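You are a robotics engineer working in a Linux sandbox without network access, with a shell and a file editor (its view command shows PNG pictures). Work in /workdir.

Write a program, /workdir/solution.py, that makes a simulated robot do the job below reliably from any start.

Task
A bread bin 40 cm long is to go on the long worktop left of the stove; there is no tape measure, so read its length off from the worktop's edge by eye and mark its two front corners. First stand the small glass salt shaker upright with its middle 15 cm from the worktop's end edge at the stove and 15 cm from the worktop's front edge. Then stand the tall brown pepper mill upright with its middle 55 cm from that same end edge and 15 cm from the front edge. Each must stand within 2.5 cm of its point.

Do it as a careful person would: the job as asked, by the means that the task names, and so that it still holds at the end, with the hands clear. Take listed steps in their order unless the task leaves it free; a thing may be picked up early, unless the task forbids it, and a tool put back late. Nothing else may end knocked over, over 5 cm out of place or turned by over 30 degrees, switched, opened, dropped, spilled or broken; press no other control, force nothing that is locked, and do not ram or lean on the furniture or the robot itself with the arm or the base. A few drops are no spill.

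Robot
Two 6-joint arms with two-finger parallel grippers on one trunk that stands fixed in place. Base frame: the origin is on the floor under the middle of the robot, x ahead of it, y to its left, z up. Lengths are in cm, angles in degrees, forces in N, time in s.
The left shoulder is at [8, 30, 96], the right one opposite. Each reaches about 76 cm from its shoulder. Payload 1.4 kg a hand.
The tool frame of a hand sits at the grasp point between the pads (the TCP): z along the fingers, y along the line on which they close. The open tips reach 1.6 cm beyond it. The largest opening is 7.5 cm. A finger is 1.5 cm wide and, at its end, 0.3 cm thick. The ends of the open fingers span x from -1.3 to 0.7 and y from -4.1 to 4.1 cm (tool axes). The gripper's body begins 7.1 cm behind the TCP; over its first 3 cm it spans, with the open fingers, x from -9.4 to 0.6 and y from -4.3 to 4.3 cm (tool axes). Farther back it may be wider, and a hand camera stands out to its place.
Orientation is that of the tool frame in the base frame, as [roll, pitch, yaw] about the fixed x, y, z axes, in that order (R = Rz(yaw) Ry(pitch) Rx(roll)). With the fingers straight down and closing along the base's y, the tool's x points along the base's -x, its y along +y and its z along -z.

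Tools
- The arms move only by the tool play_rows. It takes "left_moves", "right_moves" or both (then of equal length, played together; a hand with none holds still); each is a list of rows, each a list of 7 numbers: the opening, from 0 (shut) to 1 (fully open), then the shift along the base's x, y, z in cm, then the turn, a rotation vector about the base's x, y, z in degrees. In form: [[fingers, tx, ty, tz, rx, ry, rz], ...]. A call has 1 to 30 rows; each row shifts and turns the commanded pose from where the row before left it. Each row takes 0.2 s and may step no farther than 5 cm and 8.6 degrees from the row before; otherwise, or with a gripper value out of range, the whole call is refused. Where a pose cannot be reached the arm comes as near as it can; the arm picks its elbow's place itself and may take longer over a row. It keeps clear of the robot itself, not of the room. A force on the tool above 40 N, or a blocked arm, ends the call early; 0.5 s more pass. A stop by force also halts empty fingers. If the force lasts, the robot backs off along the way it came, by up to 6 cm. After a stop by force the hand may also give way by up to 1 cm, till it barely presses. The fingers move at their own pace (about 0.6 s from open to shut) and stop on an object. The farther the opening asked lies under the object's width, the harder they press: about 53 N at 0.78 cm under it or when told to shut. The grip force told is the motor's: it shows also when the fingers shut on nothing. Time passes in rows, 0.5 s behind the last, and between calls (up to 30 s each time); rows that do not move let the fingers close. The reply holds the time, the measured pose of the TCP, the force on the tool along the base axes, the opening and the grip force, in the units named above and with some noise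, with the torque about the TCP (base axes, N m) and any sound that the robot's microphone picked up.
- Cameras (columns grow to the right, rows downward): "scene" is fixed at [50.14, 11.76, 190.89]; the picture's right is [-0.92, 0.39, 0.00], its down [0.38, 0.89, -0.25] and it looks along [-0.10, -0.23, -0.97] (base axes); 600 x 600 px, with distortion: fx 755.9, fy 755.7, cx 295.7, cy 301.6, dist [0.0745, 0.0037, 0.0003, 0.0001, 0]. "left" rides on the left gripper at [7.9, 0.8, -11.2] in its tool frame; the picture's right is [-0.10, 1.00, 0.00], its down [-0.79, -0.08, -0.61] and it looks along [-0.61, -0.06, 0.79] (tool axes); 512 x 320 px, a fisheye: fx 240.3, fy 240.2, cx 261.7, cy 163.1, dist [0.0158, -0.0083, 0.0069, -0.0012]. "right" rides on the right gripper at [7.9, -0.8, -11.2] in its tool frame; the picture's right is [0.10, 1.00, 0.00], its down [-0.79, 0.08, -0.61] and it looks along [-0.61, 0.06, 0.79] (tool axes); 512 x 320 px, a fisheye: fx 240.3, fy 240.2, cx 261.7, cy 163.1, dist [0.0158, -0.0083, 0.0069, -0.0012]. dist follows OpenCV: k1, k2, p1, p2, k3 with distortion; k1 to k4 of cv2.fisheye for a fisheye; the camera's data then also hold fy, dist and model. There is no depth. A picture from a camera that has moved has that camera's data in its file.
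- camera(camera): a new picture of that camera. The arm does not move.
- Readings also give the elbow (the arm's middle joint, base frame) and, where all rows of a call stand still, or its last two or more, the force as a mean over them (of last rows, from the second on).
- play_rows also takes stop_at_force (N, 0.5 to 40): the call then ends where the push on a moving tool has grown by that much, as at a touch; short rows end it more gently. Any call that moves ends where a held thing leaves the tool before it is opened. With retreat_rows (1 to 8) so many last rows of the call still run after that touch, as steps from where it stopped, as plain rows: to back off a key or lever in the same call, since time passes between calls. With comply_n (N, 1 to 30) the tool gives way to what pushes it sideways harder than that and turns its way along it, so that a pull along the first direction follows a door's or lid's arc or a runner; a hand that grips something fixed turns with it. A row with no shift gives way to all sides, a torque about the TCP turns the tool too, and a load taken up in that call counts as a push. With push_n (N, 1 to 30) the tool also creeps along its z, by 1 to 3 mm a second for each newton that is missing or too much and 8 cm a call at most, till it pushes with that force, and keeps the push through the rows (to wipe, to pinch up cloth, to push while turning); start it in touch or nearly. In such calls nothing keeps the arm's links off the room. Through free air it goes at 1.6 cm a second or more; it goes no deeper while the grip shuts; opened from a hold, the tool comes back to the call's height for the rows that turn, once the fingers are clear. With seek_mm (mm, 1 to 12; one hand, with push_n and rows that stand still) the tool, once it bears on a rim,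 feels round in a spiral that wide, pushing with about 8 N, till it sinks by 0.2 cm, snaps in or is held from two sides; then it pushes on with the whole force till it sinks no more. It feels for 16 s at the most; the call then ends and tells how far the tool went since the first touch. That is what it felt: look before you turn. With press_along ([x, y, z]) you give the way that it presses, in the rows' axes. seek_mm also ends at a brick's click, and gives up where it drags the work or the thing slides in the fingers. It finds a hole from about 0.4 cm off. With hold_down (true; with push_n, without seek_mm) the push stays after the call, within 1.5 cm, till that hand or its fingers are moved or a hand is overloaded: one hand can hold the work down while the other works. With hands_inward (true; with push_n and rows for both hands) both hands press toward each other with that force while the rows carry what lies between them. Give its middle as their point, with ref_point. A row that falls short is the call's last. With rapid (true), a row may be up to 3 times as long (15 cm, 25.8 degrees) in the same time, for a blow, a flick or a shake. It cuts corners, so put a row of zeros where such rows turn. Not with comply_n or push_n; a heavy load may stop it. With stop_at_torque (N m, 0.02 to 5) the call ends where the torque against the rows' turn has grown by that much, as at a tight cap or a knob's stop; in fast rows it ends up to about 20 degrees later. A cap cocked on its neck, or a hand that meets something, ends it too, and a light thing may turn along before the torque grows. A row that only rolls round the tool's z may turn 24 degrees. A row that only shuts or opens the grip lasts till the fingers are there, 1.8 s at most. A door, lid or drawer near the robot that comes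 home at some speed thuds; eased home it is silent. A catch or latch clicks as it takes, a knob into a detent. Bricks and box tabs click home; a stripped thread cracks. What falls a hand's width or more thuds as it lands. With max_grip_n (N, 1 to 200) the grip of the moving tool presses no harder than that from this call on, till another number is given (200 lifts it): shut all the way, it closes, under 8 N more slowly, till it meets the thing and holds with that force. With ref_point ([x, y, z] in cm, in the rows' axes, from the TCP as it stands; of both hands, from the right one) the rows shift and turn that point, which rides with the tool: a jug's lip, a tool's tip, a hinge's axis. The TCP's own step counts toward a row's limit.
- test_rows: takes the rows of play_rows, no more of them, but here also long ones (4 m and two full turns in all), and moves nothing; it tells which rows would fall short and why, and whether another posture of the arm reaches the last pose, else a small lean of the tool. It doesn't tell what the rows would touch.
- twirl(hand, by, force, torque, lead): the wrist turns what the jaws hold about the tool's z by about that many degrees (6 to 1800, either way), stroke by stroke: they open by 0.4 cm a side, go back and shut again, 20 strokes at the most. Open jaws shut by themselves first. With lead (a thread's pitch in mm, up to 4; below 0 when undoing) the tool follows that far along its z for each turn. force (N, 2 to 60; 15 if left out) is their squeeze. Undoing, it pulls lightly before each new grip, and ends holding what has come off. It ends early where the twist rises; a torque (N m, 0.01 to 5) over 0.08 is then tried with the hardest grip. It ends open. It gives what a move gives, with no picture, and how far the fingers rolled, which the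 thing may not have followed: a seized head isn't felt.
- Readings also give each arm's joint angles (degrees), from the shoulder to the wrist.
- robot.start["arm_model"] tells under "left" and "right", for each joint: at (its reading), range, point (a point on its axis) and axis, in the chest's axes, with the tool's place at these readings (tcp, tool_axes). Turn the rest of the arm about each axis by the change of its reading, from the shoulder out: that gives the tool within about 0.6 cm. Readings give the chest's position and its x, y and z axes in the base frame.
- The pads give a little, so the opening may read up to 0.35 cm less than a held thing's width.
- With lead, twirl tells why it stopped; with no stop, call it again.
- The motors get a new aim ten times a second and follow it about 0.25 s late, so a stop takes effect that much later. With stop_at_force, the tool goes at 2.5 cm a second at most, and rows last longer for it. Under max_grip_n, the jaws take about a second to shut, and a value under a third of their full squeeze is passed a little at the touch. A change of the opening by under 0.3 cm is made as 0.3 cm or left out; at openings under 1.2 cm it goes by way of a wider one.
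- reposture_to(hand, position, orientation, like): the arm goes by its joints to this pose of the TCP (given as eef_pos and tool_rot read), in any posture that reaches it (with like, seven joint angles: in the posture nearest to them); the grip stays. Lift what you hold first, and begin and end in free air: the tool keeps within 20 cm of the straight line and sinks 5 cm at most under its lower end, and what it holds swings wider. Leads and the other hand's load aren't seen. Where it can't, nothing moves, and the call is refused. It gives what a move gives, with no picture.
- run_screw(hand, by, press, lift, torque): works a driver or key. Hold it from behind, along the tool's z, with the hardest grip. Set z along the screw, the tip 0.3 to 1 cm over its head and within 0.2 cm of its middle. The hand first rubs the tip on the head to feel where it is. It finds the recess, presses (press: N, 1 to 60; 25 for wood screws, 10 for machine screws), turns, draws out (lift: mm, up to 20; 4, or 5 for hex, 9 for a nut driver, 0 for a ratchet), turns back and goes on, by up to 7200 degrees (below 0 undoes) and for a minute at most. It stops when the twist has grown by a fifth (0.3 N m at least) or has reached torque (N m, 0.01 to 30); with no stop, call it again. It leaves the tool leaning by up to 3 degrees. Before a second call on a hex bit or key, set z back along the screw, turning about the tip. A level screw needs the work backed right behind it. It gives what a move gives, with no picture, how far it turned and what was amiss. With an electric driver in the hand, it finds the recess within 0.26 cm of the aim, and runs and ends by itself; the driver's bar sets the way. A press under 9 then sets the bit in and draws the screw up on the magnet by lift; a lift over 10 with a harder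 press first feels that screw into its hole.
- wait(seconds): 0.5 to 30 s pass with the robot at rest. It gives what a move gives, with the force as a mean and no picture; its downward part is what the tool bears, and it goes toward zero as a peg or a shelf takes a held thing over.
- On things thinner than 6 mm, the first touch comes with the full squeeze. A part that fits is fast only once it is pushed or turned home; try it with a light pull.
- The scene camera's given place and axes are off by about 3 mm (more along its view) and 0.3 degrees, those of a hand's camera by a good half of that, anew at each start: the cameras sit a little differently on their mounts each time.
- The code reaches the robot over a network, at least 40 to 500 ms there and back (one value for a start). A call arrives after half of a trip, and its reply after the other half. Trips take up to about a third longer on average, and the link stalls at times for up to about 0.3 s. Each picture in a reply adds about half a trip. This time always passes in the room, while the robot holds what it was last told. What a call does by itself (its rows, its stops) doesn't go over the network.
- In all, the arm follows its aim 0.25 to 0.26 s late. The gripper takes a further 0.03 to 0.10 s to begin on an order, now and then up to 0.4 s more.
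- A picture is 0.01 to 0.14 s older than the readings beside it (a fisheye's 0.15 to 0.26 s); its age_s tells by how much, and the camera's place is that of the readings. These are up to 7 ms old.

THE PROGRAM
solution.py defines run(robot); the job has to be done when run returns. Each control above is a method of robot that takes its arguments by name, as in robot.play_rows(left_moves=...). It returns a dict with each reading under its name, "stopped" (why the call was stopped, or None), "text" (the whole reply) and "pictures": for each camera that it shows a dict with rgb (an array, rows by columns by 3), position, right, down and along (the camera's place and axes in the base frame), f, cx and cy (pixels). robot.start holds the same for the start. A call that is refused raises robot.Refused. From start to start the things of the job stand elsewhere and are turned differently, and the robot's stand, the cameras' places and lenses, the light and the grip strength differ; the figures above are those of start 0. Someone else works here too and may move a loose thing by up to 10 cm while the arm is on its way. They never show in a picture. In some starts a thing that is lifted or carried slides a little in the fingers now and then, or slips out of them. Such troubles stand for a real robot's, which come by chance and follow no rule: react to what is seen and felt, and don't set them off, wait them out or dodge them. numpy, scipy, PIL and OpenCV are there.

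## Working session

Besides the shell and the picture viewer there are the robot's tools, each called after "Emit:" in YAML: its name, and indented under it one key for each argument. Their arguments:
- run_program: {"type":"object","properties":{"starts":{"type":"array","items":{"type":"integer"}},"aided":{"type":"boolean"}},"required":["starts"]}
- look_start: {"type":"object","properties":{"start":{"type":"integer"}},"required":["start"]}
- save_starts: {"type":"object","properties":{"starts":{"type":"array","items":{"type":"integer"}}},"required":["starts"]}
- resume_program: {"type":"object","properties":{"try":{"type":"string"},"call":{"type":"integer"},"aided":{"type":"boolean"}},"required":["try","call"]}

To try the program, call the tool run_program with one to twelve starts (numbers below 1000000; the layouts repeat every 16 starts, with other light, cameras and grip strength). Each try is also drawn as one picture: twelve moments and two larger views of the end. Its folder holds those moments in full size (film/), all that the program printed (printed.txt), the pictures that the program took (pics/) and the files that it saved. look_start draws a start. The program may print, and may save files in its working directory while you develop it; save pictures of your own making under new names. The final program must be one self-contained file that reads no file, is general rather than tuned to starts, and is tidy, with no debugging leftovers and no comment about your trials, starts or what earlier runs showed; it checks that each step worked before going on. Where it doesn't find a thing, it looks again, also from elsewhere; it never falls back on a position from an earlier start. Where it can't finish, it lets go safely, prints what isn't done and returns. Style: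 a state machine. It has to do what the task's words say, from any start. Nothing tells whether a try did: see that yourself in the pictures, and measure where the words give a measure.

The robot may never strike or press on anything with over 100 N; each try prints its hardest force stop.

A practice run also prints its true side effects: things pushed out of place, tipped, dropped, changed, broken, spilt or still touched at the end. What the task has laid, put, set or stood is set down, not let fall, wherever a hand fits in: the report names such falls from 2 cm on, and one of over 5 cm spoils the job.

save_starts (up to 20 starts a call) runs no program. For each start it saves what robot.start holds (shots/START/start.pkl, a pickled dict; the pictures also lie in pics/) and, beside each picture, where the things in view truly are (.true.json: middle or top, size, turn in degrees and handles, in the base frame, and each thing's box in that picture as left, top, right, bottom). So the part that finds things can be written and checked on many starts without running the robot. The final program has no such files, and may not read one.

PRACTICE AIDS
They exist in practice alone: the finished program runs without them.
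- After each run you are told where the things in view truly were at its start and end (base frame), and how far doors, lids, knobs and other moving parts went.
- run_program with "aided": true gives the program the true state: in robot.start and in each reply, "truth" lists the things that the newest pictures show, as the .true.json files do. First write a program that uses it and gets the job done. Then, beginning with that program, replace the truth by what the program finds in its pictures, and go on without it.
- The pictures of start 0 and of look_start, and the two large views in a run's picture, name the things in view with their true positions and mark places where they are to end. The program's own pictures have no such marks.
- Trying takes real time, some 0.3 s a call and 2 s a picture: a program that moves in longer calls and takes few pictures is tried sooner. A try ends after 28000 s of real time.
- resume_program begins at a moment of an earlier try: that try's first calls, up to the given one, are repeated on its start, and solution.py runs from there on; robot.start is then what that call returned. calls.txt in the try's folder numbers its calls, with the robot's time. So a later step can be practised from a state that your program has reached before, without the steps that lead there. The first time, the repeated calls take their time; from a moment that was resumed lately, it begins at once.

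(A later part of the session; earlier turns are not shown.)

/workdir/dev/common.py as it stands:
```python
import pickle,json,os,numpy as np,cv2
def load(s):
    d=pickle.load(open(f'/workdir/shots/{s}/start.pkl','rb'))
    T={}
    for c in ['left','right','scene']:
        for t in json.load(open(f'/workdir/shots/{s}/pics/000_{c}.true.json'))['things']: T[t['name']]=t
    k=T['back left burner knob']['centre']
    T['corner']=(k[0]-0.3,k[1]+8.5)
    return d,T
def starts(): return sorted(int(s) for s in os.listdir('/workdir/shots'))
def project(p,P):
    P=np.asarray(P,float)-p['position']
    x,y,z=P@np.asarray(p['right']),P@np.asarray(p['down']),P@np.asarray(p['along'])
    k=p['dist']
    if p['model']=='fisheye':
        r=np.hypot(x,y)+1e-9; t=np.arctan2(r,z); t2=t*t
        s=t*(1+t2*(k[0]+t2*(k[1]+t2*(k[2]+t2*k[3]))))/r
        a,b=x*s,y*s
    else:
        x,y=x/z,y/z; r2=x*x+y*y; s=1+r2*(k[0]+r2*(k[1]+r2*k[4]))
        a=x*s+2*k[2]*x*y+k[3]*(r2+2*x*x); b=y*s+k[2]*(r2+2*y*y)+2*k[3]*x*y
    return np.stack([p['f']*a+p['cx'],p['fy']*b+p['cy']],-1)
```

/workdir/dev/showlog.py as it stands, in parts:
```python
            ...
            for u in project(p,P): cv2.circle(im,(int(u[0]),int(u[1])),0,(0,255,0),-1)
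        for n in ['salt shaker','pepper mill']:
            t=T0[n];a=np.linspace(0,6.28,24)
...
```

View /workdir/dev/m0.png

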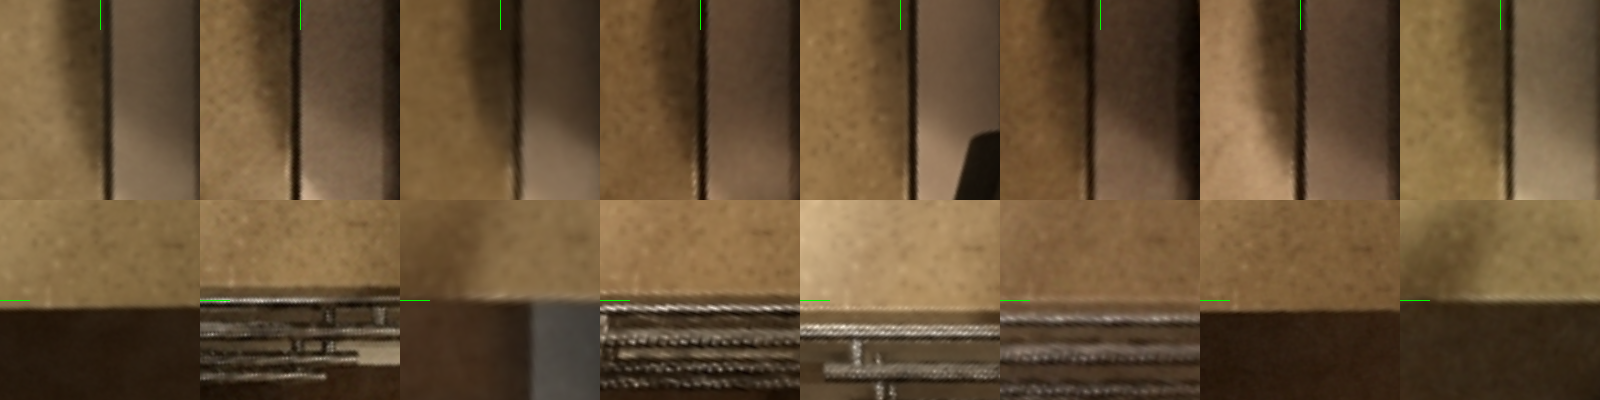

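```bash
cd /workdir/dev; cat > vis.py <<'E'
import cv2
import numpy as np
from scipy import ndimage
from scipy.spatial.transform import Rotation

UP = np.array([0.0, 0.0, 1.0])

class Picture:
    def __init__(self, data):
        self.data = data
        self.rgb = np.asarray(data["rgb"], np.uint8)
        self.position = np.array(data["position"], float)
        self.axes = np.array([data["right"], data["down"], data["along"]], float).T

    def pixels_of_rays(self, rays):
        d, k = self.data, self.data["dist"]
        x, y, z = rays[..., 0], rays[..., 1], rays[..., 2]
        if d["model"] == "fisheye":
            r = np.hypot(x, y) + 1e-9
            t = np.arctan2(r, z)
            s = t * np.polyval([k[3], k[2], k[1], k[0], 1.0], t * t) / r
            a, b = x * s, y * s
        else:
            x, y = x / z, y / z
            r2 = x * x + y * y
            s = np.polyval([k[4], k[1], k[0], 1.0], r2)
            a = x * s + 2 * k[2] * x * y + k[3] * (r2 + 2 * x * x)
            b = y * s + 2 * k[3] * x * y + k[2] * (r2 + 2 * y * y)
        return np.stack([d["f"] * a + d["cx"], d["fy"] * b + d["cy"]], -1).astype(np.float32)

    def pixels(self, points):
        return self.pixels_of_rays((points - self.position) @ self.axes)

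def gripper_mask(pic, tcp, R):
    m=np.zeros(pic.rgb.shape[:2],np.uint8)
    parts=[[(x,s*y,z) for x,y,z in [(0.9,3.5,1.8),(0.9,4.4,1.8),(-1.5,3.5,1.8),(0.8,3.4,-7.1),(0.8,4.6,-7.1),(-9.4,3.4,-7.1)]] for s in (1,-1)]
    for P in parts:
        uv=pic.pixels(tcp+np.array(P)@R.T)
        cv2.fillConvexPoly(m,cv2.convexHull(uv.astype(np.int32)),1)
    return m

def line_normals(pic, mask):
    f=230.; u,v=np.meshgrid(np.arange(-400,400),np.arange(-260,260))
    uv=pic.pixels_of_rays(np.stack([u,v,np.full(u.shape,f)],-1))
    grey=cv2.cvtColor(pic.rgb,cv2.COLOR_RGB2GRAY).astype(np.float32)
    grey=np.clip(np.log(cv2.GaussianBlur(grey,(0,0),.7)+20)*110-350,0,255)
    flat=cv2.remap(grey,uv[...,0],uv[...,1],cv2.INTER_CUBIC,borderMode=cv2.BORDER_REPLICATE).clip(0,255).astype(np.uint8)
    free=cv2.remap(1-mask,uv[...,0],uv[...,1],cv2.INTER_NEAREST)
    seg=cv2.createLineSegmentDetector(cv2.LSD_REFINE_STD,quant=0.7).detect(flat)[0].reshape(-1,2,2)
    mid=seg.mean(1).astype(int)
    seg=seg[free[mid[:,1].clip(0,519),mid[:,0].clip(0,799)]>0]
    r=np.concatenate([seg-[400,260],np.full((len(seg),2,1),f)],2); r/=np.linalg.norm(r,axis=2,keepdims=True)
    r=r@pic.axes.T
    n=np.cross(r[:,0],r[:,1]); L=np.linalg.norm(n,axis=1)
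    k=L>0.05
    return n[k]/L[k,None],L[k],flat,seg[k]

def level(pic,mask,dbg=False):
    n,L,flat,seg=line_normals(pic,mask)
    sig=np.hypot(0.004,0.0012/L)
    g=np.radians(np.arange(-10,10.1,1.25))
    W=np.stack(np.meshgrid(g,g,g),-1).reshape(-1,3)
    M=Rotation.from_rotvec(W).as_matrix()
    e=np.abs(np.einsum('kij,nj->kni',M,n)).min(2)
    sc=(np.sqrt(L)*np.exp(-.5*(e/np.hypot(sig,.012))**2)).sum(1)*np.exp(-.5*(W**2).sum(1)/.35**2)
    R=M[np.argmax(sc)]
    for it in range(12):
        m=n@R.T; a=np.abs(m).argmin(1); e=m[np.arange(len(m)),a]
        J=np.cross(m,np.eye(3)[a]); w=1/sig**2/(1+(e/(2*sig))**2)**2
        H=(J*w[:,None]).T@J+np.eye(3)/.1**2
        R=Rotation.from_rotvec(-np.linalg.solve(H,(J*w[:,None]).T@e)).as_matrix()@R
    if dbg:
        im=cv2.cvtColor(flat,cv2.COLOR_GRAY2RGB)
        for s,aa,ee,ss in zip(seg,a,e,sig):
            cv2.line(im,tuple(s[0].astype(int)),tuple(s[1].astype(int)),[(255,0,0),(0,255,0),(0,128,255)][aa] if abs(ee)<2*ss else (255,255,0),1)
        return R,np.degrees(np.sqrt(np.diag(np.linalg.inv(H)))),im
    return R
E
cat > t1.py <<'E'
from common import *
from vis import *
import sys,time
L=pickle.load(open(sys.argv[1]+'/log.pkl','rb'))
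tiles=[]
for tag,r in L:
    for c,p in r.get('pictures',{}).items():
        if c=='scene': continue
        pic=Picture(p)
        m=np.zeros((320,512),np.uint8); m[:]=1; m[4:-4,4:-4]=0
        u,v=np.meshgrid(np.arange(512),np.arange(320)); m[np.hypot(u-p['cx'],v-p['cy'])>258]=1
        cv2.fillConvexPoly(m,np.array([(195,120),(335,130),(425,235),(360,320),(140,320),(95,245)]),1)
        t=time.time();R,sd,im=level(pic,m,True);t=time.time()-t
        w=Rotation.from_matrix(R).as_rotvec(degrees=True)
        print(c,tag,'world',w.round(1),'cam',(w@pic.axes).round(1),'sd',sd.round(2),round(t,2), 'keys' , len(r))
        if tag in('edge','pre','in'): tiles.append(cv2.resize(im[::-1,::-1],(600,390),interpolation=cv2.INTER_AREA))
print(list(r))
cv2.imwrite('m0.png',np.vstack([np.hstack(tiles[i:i+3]) for i in range(0,len(tiles),3)])[...,::-1])
E
python3 t1.py ../runs/005_start0
```

```text
right edge world [ 0.2 -5.1 -5.4] cam [-4.9 -4.5  3.2] sd [0.16 0.18 0.11] 0.33 keys 5
right edge world [ 0.8 -5.  -5.1] cam [-4.9 -3.9  3.4] sd [0.22 0.3  0.12] 0.24 keys 5
right far world [ 6.2 -1.5 -2.2] cam [-4.6 -2.7  4.1] sd [0.14 0.18 0.25] 0.19 keys 5
right pre world [ 6.1 -1.9 -1.9] cam [-4.8 -2.5  3.8] sd [0.13 0.18 0.24] 0.19 keys 5
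right in world [ 6.2 -1.4 -2.8] cam [-4.4 -3.4  4.2] sd [0.14 0.2  0.52] 0.18 keys 5
right closed world [ 6.3 -0.6 -1.1] cam [-4.  -1.7  4.7] sd [0.13 0.28 0.39] 0.17 keys 5
right lift world [ 3.6 -5.   4. ] cam [-6.4  3.5  0.1] sd [0.18 0.21 0.52] 0.16 keys 5
right carry world [ 4.4 -4.5 -2.2] cam [-4.7 -2.6  3.9] sd [0.13 0.13 0.2 ] 0.23 keys 5
right down world [ 4.3 -4.2 -1.3] cam [-4.4 -2.1  3.7] sd [0.14 0.13 0.18] 0.28 keys 5
right open world [ 3.6 -3.8 -1. ] cam [-4.  -1.5  3.1] sd [0.15 0.16 0.2 ] 0.25 keys 5
right back world [ 4.8 -5.1 -2.4] cam [-5.3 -3.1  4.1] sd [0.12 0.13 0.16] 0.24 keys 5
left far world [-1.3 -3.9  0.9] cam [-4.   1.2  0.5] sd [0.12 0.15 0.19] 0.25 keys 5
left pre world [-1.5 -3.8  1. ] cam [-3.9  1.3  0.3] sd [0.12 0.16 0.22] 0.25 keys 5
left in world [-2.3 -3.6  1.2] cam [-4.1  1.7 -0.5] sd [0.11 0.15 0.22] 0.27 keys 5
left closed world [-2.1 -3.8  1.3] cam [-4.2  1.7 -0.2] sd [0.11 0.15 0.2 ] 0.3 keys 5
left lift world [-1.4 -3.7  0.8] cam [-3.9  1.1  0.3] sd [0.12 0.15 0.22] 0.26 keys 5
left carry world [-1.1 -3.2  0.2] cam [-3.4  0.4  0.2] sd [0.11 0.18 0.22] 0.26 keys 5
left down world [-1.9 -3.7  0.7] cam [-4.   1.1 -0.1] sd [0.11 0.17 0.2 ] 0.24 keys 5
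left open world [-2.4 -4.   1. ] cam [-4.5  1.5 -0.4] sd [0.13 0.15 0.21] 0.23 keys 5
left back world [-1.5 -4.1  0.6] cam [-4.3  1.   0.4] sd [0.12 0.18 0.21] 0.23 keys 5
['stopped', 'text', 'taken', 'truth', 'pictures']
```

View /workdir/dev/m0.png

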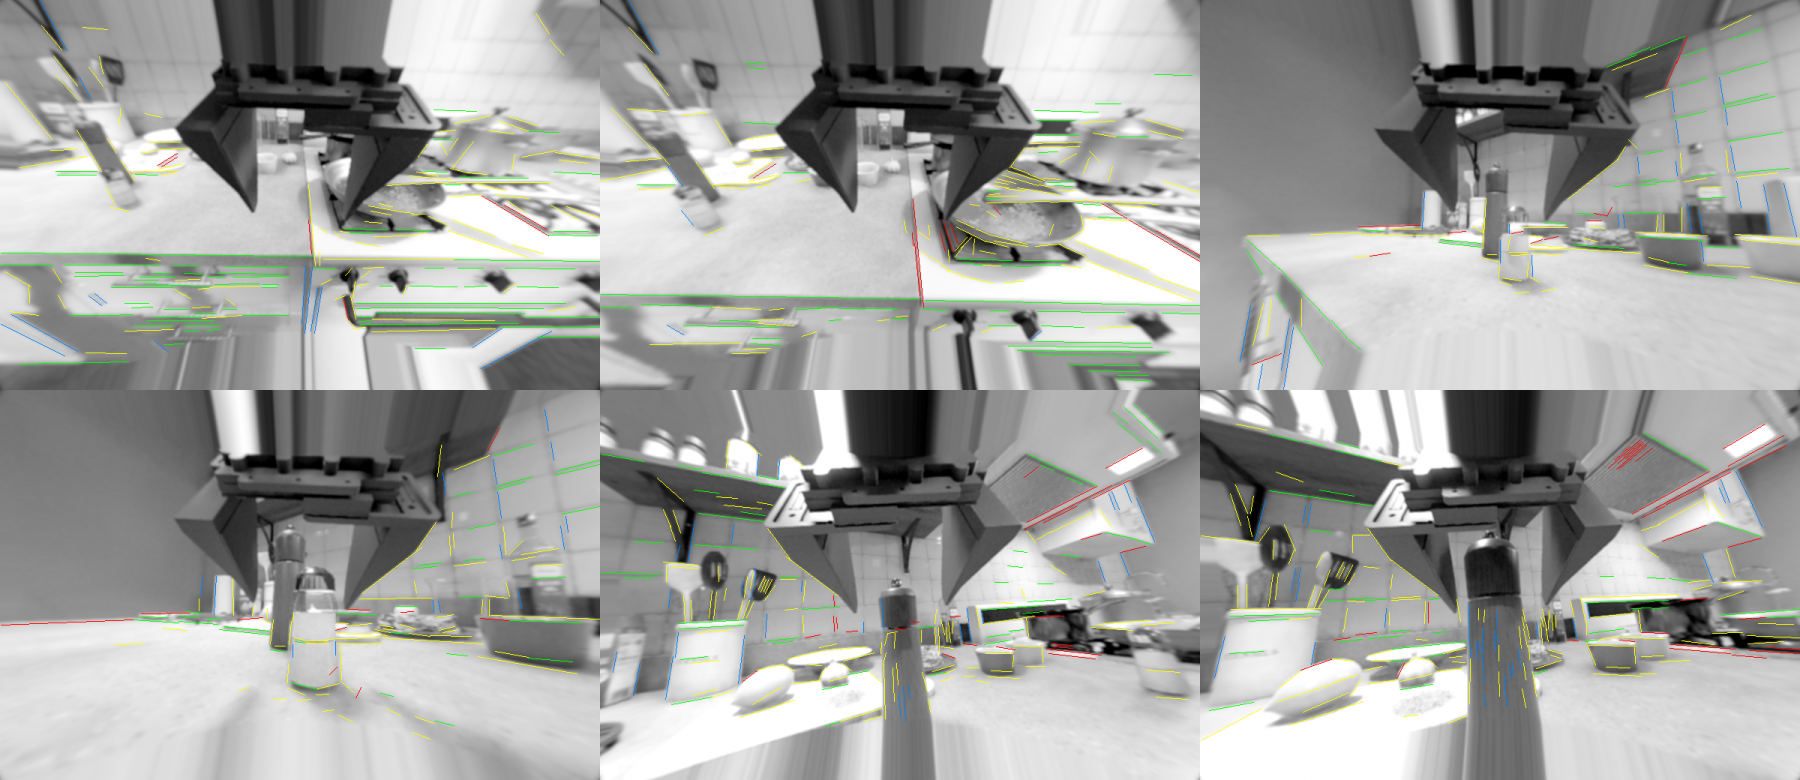

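```bash
cd /workdir/dev; cat > t2.py <<'E'
from common import *
from vis import *
import sys,time
L=pickle.load(open(sys.argv[1]+'/log.pkl','rb'))
tiles=[];T0={}
for tag,r in L:
    for t in r.get('truth',[]): T0[t['name']]=t
    for c,p in r.get('pictures',{}).items():
        if c=='scene' or tag not in('far','pre','in','back'): continue
        pic=Picture(p)
        m=np.zeros((320,512),np.uint8); m[:]=1; m[4:-4,4:-4]=0
        u,v=np.meshgrid(np.arange(512),np.arange(320)); m[np.hypot(u-p['cx'],v-p['cy'])>258]=1
        cv2.fillConvexPoly(m,np.array([(195,120),(335,130),(425,235),(360,320),(140,320),(95,245)]),1)
        pic.axes=level(pic,m)@pic.axes
        for n in (['salt shaker'] if c=='right' else ['pepper mill'])+(['pepper mill'] if (c,tag)==('right','far') else []):
            o=np.array([*T0[n]['centre'][:2],91.4]); d=o-pic.position; d[2]=0; D=np.linalg.norm(d); d/=D; s=np.cross(d,UP)
            k=40
            a,h=np.meshgrid(np.arange(-4.5,4.5,1/k),np.arange(20,-2,-1/k))
            if n[0]=='s': a=a/1.5;h=(h+2)/1.5-2;k=60
            uv=pic.pixels(o+a[...,None]*s+h[...,None]*UP)
            im=cv2.remap(pic.rgb,uv[...,0],uv[...,1],cv2.INTER_CUBIC)
            im=(255*(im/255.)**.7).astype(np.uint8)
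            for z in range(-1,20):
                y=int(880-(z+2)*k); im[max(y,0):max(y,0)+1,:20]=(0,255,0); cv2.putText(im,str(z),(22,y+4),0,.4,(0,255,0))
            for x in range(-2,3): im[-20:,180+x*k]=(0,255,0); im[:20,180+x*k]=(0,255,0)
            cv2.putText(im,f'{tag} D{D:.1f} h{pic.position[2]-91.4:.1f}',(60,40),0,.6,(0,255,0))
            tiles.append(im)
tiles=[tiles[i] for i in (2,3,1,6,7)]
cv2.imwrite('m0.png',np.hstack(tiles)[...,::-1])
E
python3 t2.py ../runs/005_start0
```

```text
(no output)
```

View /workdir/dev/m0.png

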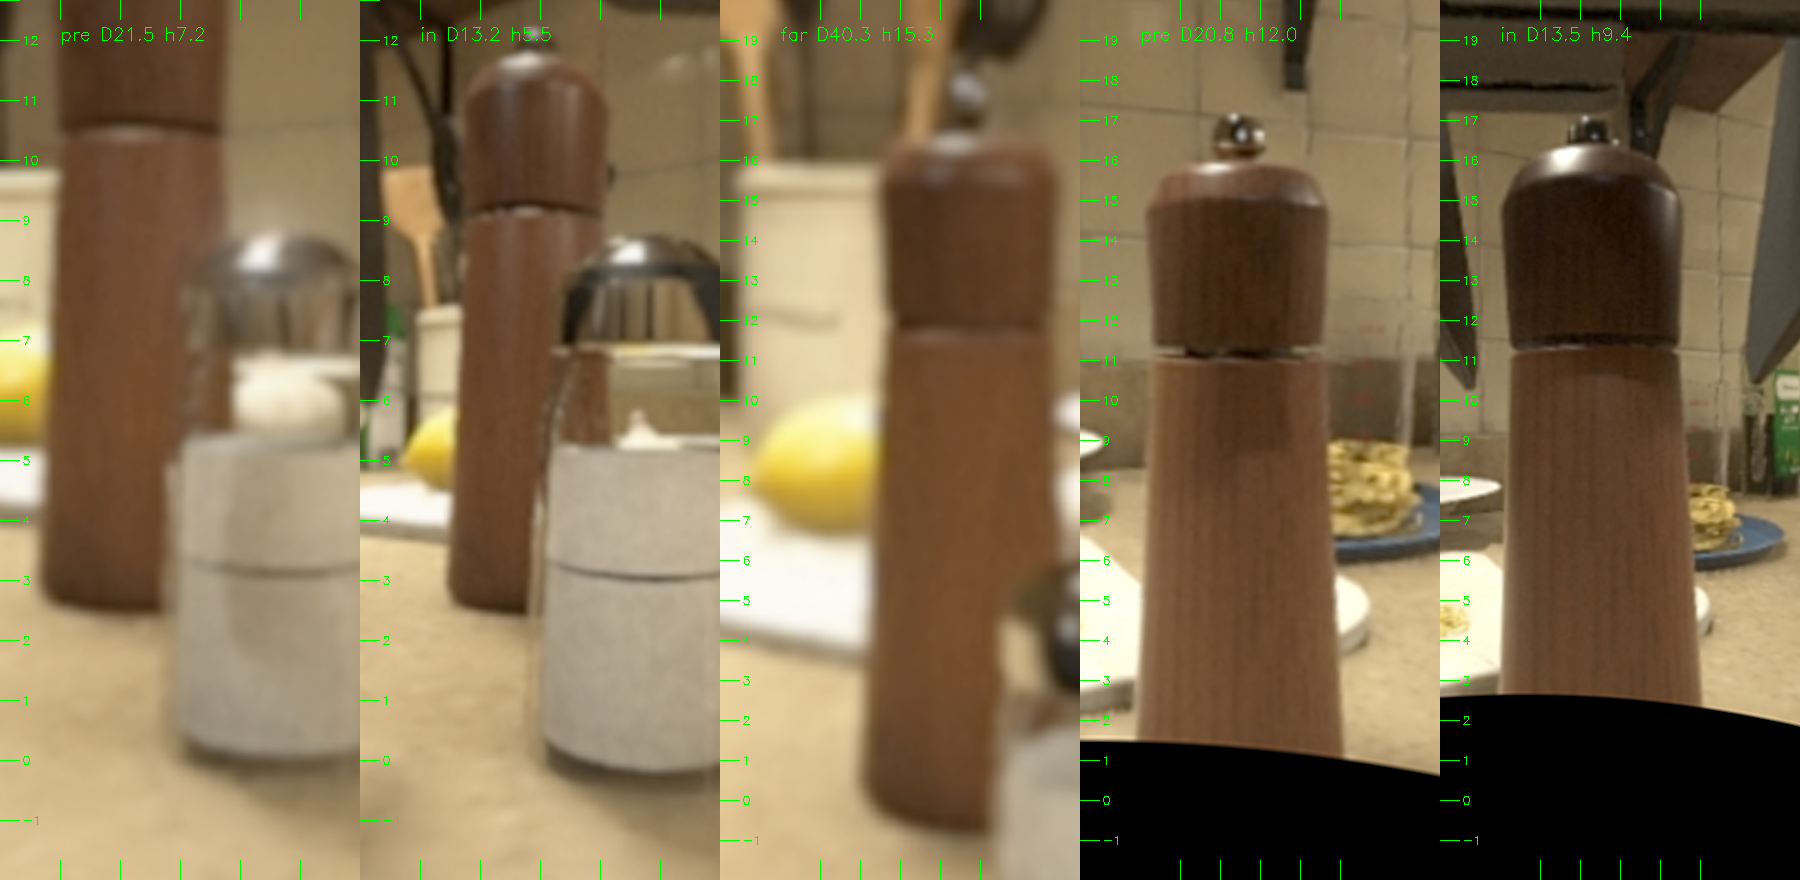

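```bash
cd /workdir/dev; cat > scene.py <<'E'
import cv2, numpy as np
from scipy import ndimage
from scipy.spatial.transform import Rotation
from vis import Picture
TOP=91.4
def turn(deg): return Rotation.from_euler('z',deg,degrees=True).as_matrix()
def sample(pic, pts, img=None):
    uv=pic.pixels(pts); sh=uv.shape[:-1]
    uv=uv.reshape(-1,sh[-1],2)
    img=pic.log if img is None else img
    out=cv2.remap(img,uv,None,cv2.INTER_LINEAR,borderValue=(np.nan,)*4)
    return out.reshape(sh+img.shape[2:])
def prep(pic):
    pic.log=np.log(cv2.GaussianBlur(pic.rgb.astype(np.float32),(0,0),0.6)+8)
    pic.grey=pic.log.mean(2)
    return pic
def grid(xs,ys,z,yaw=0):
    X,Y=np.meshgrid(xs,ys,indexing='ij')
    return np.stack([X,Y,np.full_like(X,z)],-1)@turn(yaw).T
def quantile(a,q,least):
    a=np.sort(a,axis=1); n=np.isfinite(a).sum(1)
    return np.where(n>=least,a[np.arange(len(a)),(q*np.maximum(n-1,0)).astype(int)],0)
def front_steps(pic,yaw):
    xs=np.arange(20,62,.1)
    g=sample(pic,grid(xs,np.arange(-70,70,.5),TOP,yaw),pic.grey)
    return xs[2:-2],quantile(g[4:]-g[:-4],.4,70)
def find_front(pic):
    sc=lambda y:(front_steps(pic,y)[1].clip(0)**2).sum()
    yaw=max(np.arange(-15,15.1,.75),key=sc)
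    yaw=max(yaw+np.arange(-.6,.61,.1),key=sc)
    xs,s=front_steps(pic,yaw)
    pk=np.flatnonzero((s==ndimage.maximum_filter1d(s,7))&(s>.05))
    return yaw,xs[pk[-1]],s[pk[-1]],s[xs>xs[pk[-1]]+.7].max()
def find_end(pic,yaw,front):
    ys=np.arange(-75,25,.1)
    g=sample(pic,grid(front+np.arange(.7,26,.25),ys,TOP,yaw),pic.grey).T
    r=np.minimum(g[:-12],g[12:])-g[6:-6]
    s=quantile(r,.3,16); ys=ys[6:-6]
    pk=np.flatnonzero((s==ndimage.maximum_filter1d(s,11))&(s>.2))
    if not len(pk): return None,0,s.max()
    return ys[pk[-1]]+.25,s[pk[-1]],s[ys>ys[pk[-1]]+1].max()
E
cat > t3.py <<'E'
from common import *
from scene import *
import time
R=[]
for s in starts():
    d,T=load(s); pic=prep(Picture(d['pictures']['scene'])); t=time.time()
    yaw,f,a,b=find_front(pic); e,c,dd=find_end(pic,yaw,f)
    C=turn(yaw)@[f,e if e else T['corner'][1],0]
    R.append((s,yaw,f-T['corner'][0],a,b,C[1]-T['corner'][1] if e else np.nan,c,dd,time.time()-t))
R=np.array(R);np.set_printoptions(precision=2,suppress=True,linewidth=150)
print(np.nanpercentile(R,[0,5,50,95,100],axis=0))
print(R[(abs(R[:,2])>1.2)|(R[:,3]<.12)|~(abs(R[:,5])<1.2)|(R[:,6]<.35)])
E
python3 t3.py
```

```text
[[ 0.   -0.35 -1.    0.09  0.   -6.95  0.   -0.03  0.36]
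 [ 3.95 -0.3  -0.5   0.12  0.   -1.43  0.   -0.02  0.39]
 [39.5  -0.    0.1   0.29  0.01 -0.09  0.46 -0.01  0.5 ]
 [75.05  0.3   0.81  0.98  0.02  0.66  0.71  0.    0.56]
 [79.    0.65  1.1   1.22  0.06  1.05  1.04  0.03  0.8 ]]
[[ 6.   -0.3  -0.1   0.59  0.01 -0.51  0.32 -0.01  0.56]
 [ 8.   -0.1   0.3   0.73  0.02 -0.73  0.25 -0.01  0.75]
 [11.    0.3  -0.2   0.67  0.01   nan  0.    0.    0.51]
 [12.   -0.1  -0.4   0.1   0.01 -0.31  0.69 -0.02  0.49]
 [14.   -0.1  -0.2   0.28  0.   -0.11  0.32 -0.01  0.47]
 [17.   -0.    0.1   0.25  0.01   nan  0.    0.    0.52]
 [19.   -0.2  -0.1   0.83  0.01 -1.09  0.35 -0.01  0.52]
 [23.   -0.2   0.1   0.42  0.01  0.03  0.29 -0.01  0.54]
 [24.    0.2   0.5   0.14  0.02 -5.99  0.23 -0.02  0.49]
 [27.   -0.1  -0.2   0.12  0.01  0.49  0.41 -0.02  0.51]
 [29.    0.2   0.2   0.13  0.01   nan  0.    0.    0.44]
 [32.    0.1  -0.5   1.22  0.01   nan  0.    0.    0.64]
 [35.    0.1   0.6   0.43  0.06  0.62  0.28 -0.02  0.44]
 [37.   -0.1   0.2   0.61  0.01 -1.5   0.55 -0.01  0.39]
 [38.   -0.    0.7   0.22  0.01 -0.05  0.25 -0.01  0.36]
 [40.   -0.2   0.3   0.09  0.01   nan  0.    0.    0.5 ]
 [47.    0.3   0.4   0.1   0.    0.44  0.64 -0.02  0.48]
 [48.   -0.    0.    0.97  0.01 -0.05  0.22 -0.01  0.45]
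 [52.    0.1  -0.2   0.15  0.02  0.33  0.34 -0.03  0.48]
 [56.   -0.    0.3   0.15  0.01   nan  0.    0.01  0.39]
 [57.    0.3   0.9   0.24  0.01  0.04  0.34 -0.01  0.4 ]
 [61.    0.3   1.1   0.23  0.   -5.91  0.67 -0.01  0.42]
 [69.   -0.2   0.8   0.69  0.01   nan  0.    0.    0.51]
 [70.    0.2   0.2   0.24  0.01  0.76  0.27 -0.01  0.51]
 [72.   -0.1   0.2   0.15  0.01   nan  0.    0.03  0.51]
 [76.   -0.15  1.1   0.33  0.02   nan  0.    0.    0.45]
 [77.   -0.    0.6   0.23  0.01 -6.95  0.37 -0.01  0.5 ]
 [78.   -0.    0.3   0.13  0.01 -1.35  0.47 -0.02  0.49]]
```

```bash
cd /workdir/dev; cat > t4.py <<'E'
from common import *
from vis import *
from scene import *
import sys,time
L=pickle.load(open(sys.argv[1]+'/log.pkl','rb'))
sc=prep(Picture([r for t,r in L if t=='parked'][0]['pictures']['scene']))
res=.15
G=grid(np.arange(72,38,-res),np.arange(5,-50,-res),TOP)
def band(g):
    ok=np.isfinite(g).astype(np.float32); g=np.nan_to_num(g)
    b=lambda s:cv2.GaussianBlur(g,(0,0),s)/(cv2.GaussianBlur(ok,(0,0),s)+1e-6)
    d=b(1.2)-b(5); d*=ok
    return d/np.sqrt(cv2.GaussianBlur(d*d,(0,0),8)+1e-5)
S=band(sample(sc,G,sc.grey));tiles=[S]
for tag,r in L:
    if tag!='edge' or not r.get('pictures'): continue
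    p=r['pictures']['right'];pic=prep(Picture(p))
    m=np.zeros((320,512),np.uint8); m[:]=1; m[4:-4,4:-4]=0
    u,v=np.meshgrid(np.arange(512),np.arange(320)); m[np.hypot(u-p['cx'],v-p['cy'])>258]=1
    cv2.fillConvexPoly(m,np.array([(195,120),(335,130),(425,235),(360,320),(140,320),(95,245)]),1)
    pic.axes=level(pic,m)@pic.axes; pic.grey[m>0]=np.nan
    p0=pic.position.copy()
    for dz in np.arange(-2,2.1,.5):
        pic.position=p0+[0,0,dz]
        H=band(sample(pic,G,pic.grey))
        k=20
        t=H[k:-k-15,k:-k-45]; c=cv2.matchTemplate(S[:-15,:-45],t,cv2.TM_CCORR_NORMED); i,j=np.unravel_index(c.argmax(),c.shape)
        yaw,f,_,_=find_front(pic)
        print(dz,round(c.max(),3),round(c.std(),3),-(i-k)*res,-(j-k)*res,round(f,2),find_end(pic,yaw,f)[:2])
        if dz==0: tiles.append(H)
yaw,f,_,_=find_front(sc);print(f,find_end(sc,yaw,f))
cv2.imwrite('m0.png',(np.hstack(tiles)*50+128).clip(0,255).astype(np.uint8))
E
python3 t4.py ../runs/005_start0
```

```text
-2.0 0.277 0.052 0.3 1.95 39.5 (np.float64(-43.65000000000177), np.float32(0.30819035))
-1.5 0.412 0.064 -0.3 1.3499999999999999 39.9 (np.float64(-43.75000000000176), np.float32(0.3275094))
-1.0 0.538 0.073 -1.05 0.75 40.3 (np.float64(-43.85000000000176), np.float32(0.31145144))
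-0.5 0.572 0.074 -1.65 0.3 40.7 (np.float64(-43.85000000000176), np.float32(0.3058076))
0.0 0.485 0.068 -2.25 -0.15 41.1 (np.float64(-43.85000000000176), np.float32(0.32046843))
0.5 0.356 0.05 -2.85 -0.6 41.5 (np.float64(-43.95000000000175), np.float32(0.32908773))
1.0 0.167 0.024 -3.0 -0.8999999999999999 41.9 (np.float64(-44.050000000001745), np.float32(0.29817533))
1.5 0.046 0.017 -1.3499999999999999 -1.2 42.5 (np.float64(-44.250000000001734), np.float32(0.32838726))
2.0 0.048 0.018 -3.0 -3.0 42.7 (np.float64(-44.15000000000174), np.float32(0.32827854))
-2.0 0.312 0.058 0.15 1.65 40.3 (np.float64(-43.150000000001796), np.float32(0.3729353))
-1.5 0.497 0.072 -0.44999999999999996 1.05 40.6 (np.float64(-43.150000000001796), np.float32(0.39296818))
-1.0 0.673 0.083 -1.05 0.6 40.8 (np.float64(-43.25000000000179), np.float32(0.39393187))
-0.5 0.677 0.083 -1.5 0.3 41.1 (np.float64(-43.25000000000179), np.float32(0.36112165))
0.0 0.519 0.071 -1.95 -0.15 41.3 (np.float64(-43.350000000001785), np.float32(0.38812685))
0.5 0.34 0.058 -2.55 -0.75 41.6 (np.float64(-43.45000000000178), np.float32(0.37660122))
1.0 0.223 0.039 -3.0 -1.2 41.8 (np.float64(-43.45000000000178), np.float32(0.3863449))
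1.5 0.102 0.023 -3.0 -2.1 42.1 (np.float64(-43.55000000000177), np.float32(0.38429832))
2.0 0.047 0.018 -0.8999999999999999 1.05 42.3 (np.float64(-43.55000000000177), np.float32(0.3582201))
39.50000000000028 (np.float64(-43.350000000001785), np.float32(0.36356878), np.float32(-0.015989304))
```

View /workdir/dev/m0.png

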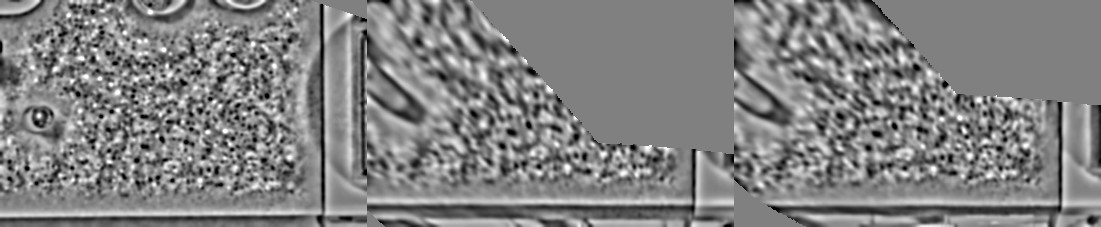

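```bash
cd /workdir/dev; cat >> scene.py <<'E'

def ring_kernel(r0,r1,res,a0=None,a1=None):
    n=int(np.ceil(r1/res)); v,u=np.mgrid[-n:n+1,-n:n+1]*res
    r=np.hypot(u,v); k=np.clip((r-r0)/res+.5,0,1)*np.clip((r1-r)/res+.5,0,1)
    return (k/k.sum()).astype(np.float32)
def worktop_colour(pic,yaw,front):
    c=sample(pic,grid(front+np.arange(1,26,.5),np.arange(-25,45,.5),TOP,yaw)).reshape(-1,3)
    return np.nanmedian(c,0)
RING=np.stack([np.cos(np.arange(24)*np.pi/12),np.sin(np.arange(24)*np.pi/12),np.zeros(24)],1)
def rings(pic,P,z,radii,img):
    """samples [candidate, radius, angle, ...]"""
    pts=P[:,None,None]+np.array(radii)[:,None,None]*RING+[0,0,z]
    n=len(P); 
    out=sample(pic,pts.reshape(n,-1,3),img)
    return out.reshape((n,len(radii),24)+img.shape[2:])
def feats(pic,col):
    d=pic.log-col
    pic.f=np.stack([d.mean(2),d[...,0]-d[...,1],d[...,2]-d[...,0]],-1).astype(np.float32)
def mill_score(pic,P):
    s=rings(pic,P,15.5,[1.3,2.05,2.8],pic.f)
    light,red=s[...,0],s[...,1]
    brown=np.clip(red/.2,0,1)*np.clip((.75-red)/.2,0,1)
    rim=np.nan_to_num(brown[:,1]).mean(1)
    step=np.nan_to_num(np.abs(light[:,2]-light[:,1])+2*np.abs(red[:,2]-red[:,1]))
    edge=(step/(step+.35)).mean(1)
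    inner=np.nan_to_num(np.clip(red[:,0]/.1,0,1)).mean(1)
    return rim*edge*(.6+.4*inner)
def salt_score(pic,P):
    s=rings(pic,P,7.7,[.35,.7,1.05,1.35,2.0,2.4],pic.f)
    light=s[...,0]
    outer=light[:,4:].mean(1)
    dark=outer-light[:,1:4].min(1)
    ring=np.nan_to_num(np.clip(dark/.6,-.3,1)).mean(1)
    calm=np.exp(-np.nan_to_num(np.abs(light[:,5]-np.roll(light[:,5],1,1)),nan=1).mean(1)/.3)
    busy=np.nan_to_num(light[:,:4].std((1,2)))
    grey=np.clip(1.2-np.abs(np.nan_to_num(s[:,:3,:,1].mean((1,2)),nan=1))/.4,0,1)
    return ring*calm*np.clip(busy/.2,0,1)*grey
def search(pic,score,yaw,front,end):
    G=grid(front+np.arange(1.5,42,.4),end+np.arange(2,90,.4),TOP,yaw)
    S=np.concatenate([score(pic,P) for P in np.array_split(G.reshape(-1,3),8)]).reshape(G.shape[:2])
    pk=np.argwhere((S==ndimage.maximum_filter(S,15))&(S>0.01))
    out=[]
    for i,j in sorted(pk,key=lambda p:-S[tuple(p)])[:4]:
        P=G[i,j]+grid(np.arange(-.4,.41,.08),np.arange(-.4,.41,.08),0).reshape(-1,3)
        s=score(pic,P); out.append((s.max(),P[s.argmax()]))
    return sorted(out,key=lambda o:-o[0])
E
cat > t5.py <<'E'
from common import *
from scene import *
import time
R={'pepper mill':[],'salt shaker':[]}
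for s in starts():
    d,T=load(s); pic=prep(Picture(d['pictures']['scene'])); t=time.time()
    f,e=T['corner']; feats(pic,worktop_colour(pic,0,f))
    for n,fn in [('pepper mill',mill_score),('salt shaker',salt_score)]:
        o=search(pic,fn,0,f,e); c=np.array(T[n]['centre'][:2])
        good=[q for q in o if np.linalg.norm(q[1][:2]-c)<2.2]; bad=[q for q in o if np.linalg.norm(q[1][:2]-c)>=2.2]+[(0,np.zeros(3))]
        g=good[0] if good else (0,np.array([*c,0]))
        R[n].append((s,g[0],*(g[1][:2]-c),bad[0][0],bad[0][1][0]-f,bad[0][1][1]-e,time.time()-t))
np.set_printoptions(precision=2,suppress=True,linewidth=150)
for n,r in R.items():
    r=np.array(r);print(n);print(np.percentile(r,[0,5,50,95,100],axis=0));print(r[np.argsort(r[:,1]-r[:,4])[:6]])
D=np.array(R['pepper mill'])[:,2:4]-np.array(R['salt shaker'])[:,2:4];print(D.mean(0),D.std(0),abs(D).max(0))
E
python3 t5.py
```

```text
pepper mill
[[ 0.    0.   -1.   -1.2   0.3   3.26 25.68  0.14]
 [ 3.95  0.   -0.44 -0.48  0.34  8.36 28.91  0.16]
 [39.5   0.62  0.    0.    0.53 16.74 42.4   0.2 ]
 [75.05  0.75  0.85  0.6   0.61 29.58 55.31  0.24]
 [79.    0.77  1.1   1.14  0.62 31.82 57.68  0.27]]
[[75.    0.    0.    0.    0.62 17.82 47.92  0.2 ]
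 [55.    0.    0.    0.    0.59 12.54 43.68  0.19]
 [58.    0.    0.    0.    0.59 15.18 37.68  0.23]
 [ 9.    0.    0.    0.    0.59 18.46 37.6   0.21]
 [45.    0.    0.    0.    0.58  8.38 43.6   0.18]
 [51.    0.    0.    0.    0.57 19.98 55.28  0.19]]
salt shaker
[[ 0.    0.   -1.36 -0.94  0.48  1.34  2.08  0.46]
 [ 3.95  0.66 -0.64 -0.52  0.5   1.98  4.7   0.49]
 [39.5   0.79 -0.02  0.32  0.58 11.58 53.56  0.61]
 [75.05  0.84  0.88  1.06  0.68 42.22 74.05  0.67]
 [79.    0.85  1.16  1.82  0.77 42.3  77.84  0.72]]
[[46.    0.    0.    0.    0.62 41.74 35.76  0.65]
 [70.    0.57 -0.02  1.44  0.74 31.58 32.16  0.52]
 [ 6.    0.66 -0.26  0.16  0.77 35.9  30.56  0.63]
 [32.    0.65 -0.64 -0.56  0.71 12.62 37.44  0.67]
 [38.    0.6   0.38  0.32  0.65 32.46 30.64  0.61]
 [54.    0.75 -0.42  0.48  0.71 33.5  31.04  0.67]]
[ 0.11 -0.27] [0.27 0.31] [0.66 1.44]
```

```bash
cd /workdir/dev; cat > t6.py <<'E'
from common import *
from scene import *
tiles=[]
for n,ss in [('pepper mill',[75,55,58,9,45,51,7,4,2,19]),('salt shaker',[46,70,6,32,38,54,17,9,20,22])]:
  row=[]
  for s in ss:
    d,T=load(s); pic=prep(Picture(d['pictures']['scene']))
    f,e=T['corner']; feats(pic,worktop_colour(pic,0,f)); c=T[n]['centre']
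    G=grid(c[0]+np.arange(5.4,-5.39,-.06),c[1]+np.arange(5.4,-5.39,-.06),TOP+(15.5 if n[0]=='p' else 7.7))
    a=np.nan_to_num(sample(pic,G,pic.rgb.astype(np.float32))); F=np.nan_to_num(sample(pic,G,pic.f))
    b=np.repeat((F[...,1:2] if n[0]=='p' else F[...,2:3])*300+100,3,2)
    row.append(np.vstack([a,b]).clip(0,255).astype(np.uint8))
  tiles.append(np.hstack(row))
cv2.imwrite('m0.png',np.vstack(tiles)[...,::-1])
E
python3 t6.py
```

```text
(no output)
```

View /workdir/dev/m0.png

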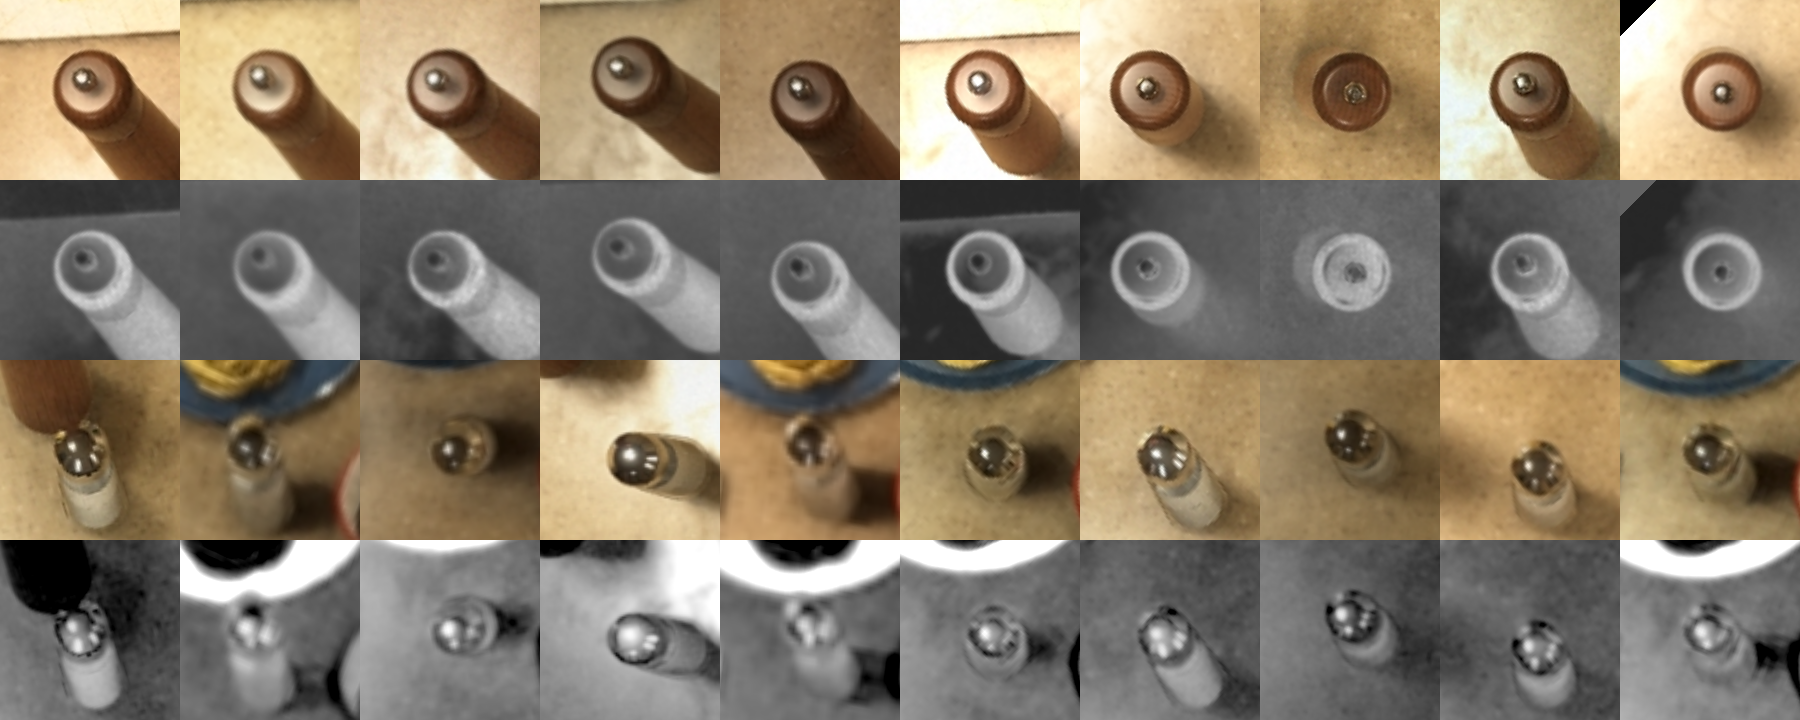

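```bash
cd /workdir/dev; cat >> scene.py <<'E'

def ramp(v,lo,hi): return np.nan_to_num(np.clip((v-lo)/(hi-lo),0,1))
def mill_score(pic,P):
    s=rings(pic,P,15.5,[2.1,2.75],pic.f)
    red=s[...,1]
    rim=(ramp(red[:,0],0,.18)*ramp(red[:,0],.8,.6)).mean(1)
    step=np.abs(red[:,0]-red[:,1])+.3*np.abs(s[:,0,:,0]-s[:,1,:,0])
    outline=np.sort(ramp(step,0,.45),1)[:,8:].mean(1)
    nut=rings(pic,P,17.3,[.25],pic.f)[:,0]
    steel=ramp(red[:,0].mean(1)-nut[...,1].mean(1),0,.25)
    top=rings(pic,P,16.4,[1.2],pic.f)[:,0]
    wood=ramp(top[...,1].mean(1),-.2,-.03)
    return rim**2*outline*steel*wood
def salt_score(pic,P):
    s=rings(pic,P,7.9,[.25,.6,.95,1.3,2.0,2.5],pic.f)
    light,red,blue=s[...,0],s[...,1],s[...,2]
    outer=light[:,4:].max(1)
    dark=ramp(outer-light[:,1:4].min(1),0,.7).mean(1)
    glint=ramp(light[:,:4].max((1,2))-light[:,:3].min((1,2)),.2,.9)
    tint=blue[:,:3].mean((1,2))
    grey=ramp(tint,-.1,.08)*ramp(tint,.8,.55)*ramp(np.abs(red[:,:3].mean((1,2))),.3,.15)
    like=ramp(np.abs(red[:,5]),.2,.1)*ramp(blue[:,5],-.35,-.15)*ramp(np.abs(light[:,5]-np.roll(light[:,5],1,1)),.25,.08)
    return dark**2*glint*grey*ramp(like.mean(1),.2,.8)
E
python3 t5.py
```

```text
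pepper mill
[[ 0.    0.47 -1.   -1.2   0.07  1.1   2.8   0.18]
 [ 3.95  0.76 -0.5  -0.48  0.14  3.17 21.9   0.18]
 [39.5   0.97  0.01  0.06  0.26 26.7  26.36  0.24]
 [75.05  1.    0.88  0.68  0.4  40.56 39.07  0.27]
 [79.    1.    1.2   1.16  0.51 42.06 80.24  0.27]]
[[38.    0.47  0.48 -0.12  0.17 27.82 24.32  0.18]
 [46.    0.99  0.24  0.64  0.51 22.7  25.36  0.18]
 [22.    0.58  0.    0.2   0.09 32.06 22.8   0.26]
 [70.    0.59  0.16  1.16  0.1  26.7  26.32  0.24]
 [60.    0.98  0.24 -0.22  0.5  25.02 29.36  0.23]
 [14.    0.99 -0.32 -0.    0.47 24.06 30.24  0.24]]
salt shaker
[[ 0.    0.   -1.36 -1.02  0.41  1.18  1.92  0.52]
 [ 3.95  0.   -0.98 -0.4   0.52  1.58  8.4   0.53]
 [39.5   0.85 -0.14  0.2   0.76  3.26 64.52  0.66]
 [75.05  1.    0.72  1.08  0.99 24.72 75.2   0.72]
 [79.    1.    1.1   1.18  1.   40.86 78.16  0.83]]
[[ 2.    0.    0.    0.    0.97  2.54 68.56  0.64]
 [18.    0.    0.    0.    0.89  3.26 69.36  0.65]
 [53.    0.    0.    0.    0.82  7.5  63.68  0.66]
 [70.    0.    0.    0.    0.8   2.86 43.68  0.68]
 [46.    0.    0.    0.    0.77  1.34 66.64  0.52]
 [71.    0.    0.    0.    0.76  2.38 64.16  0.68]]
[ 0.27 -0.18] [0.36 0.33] [1.06 1.16]
```

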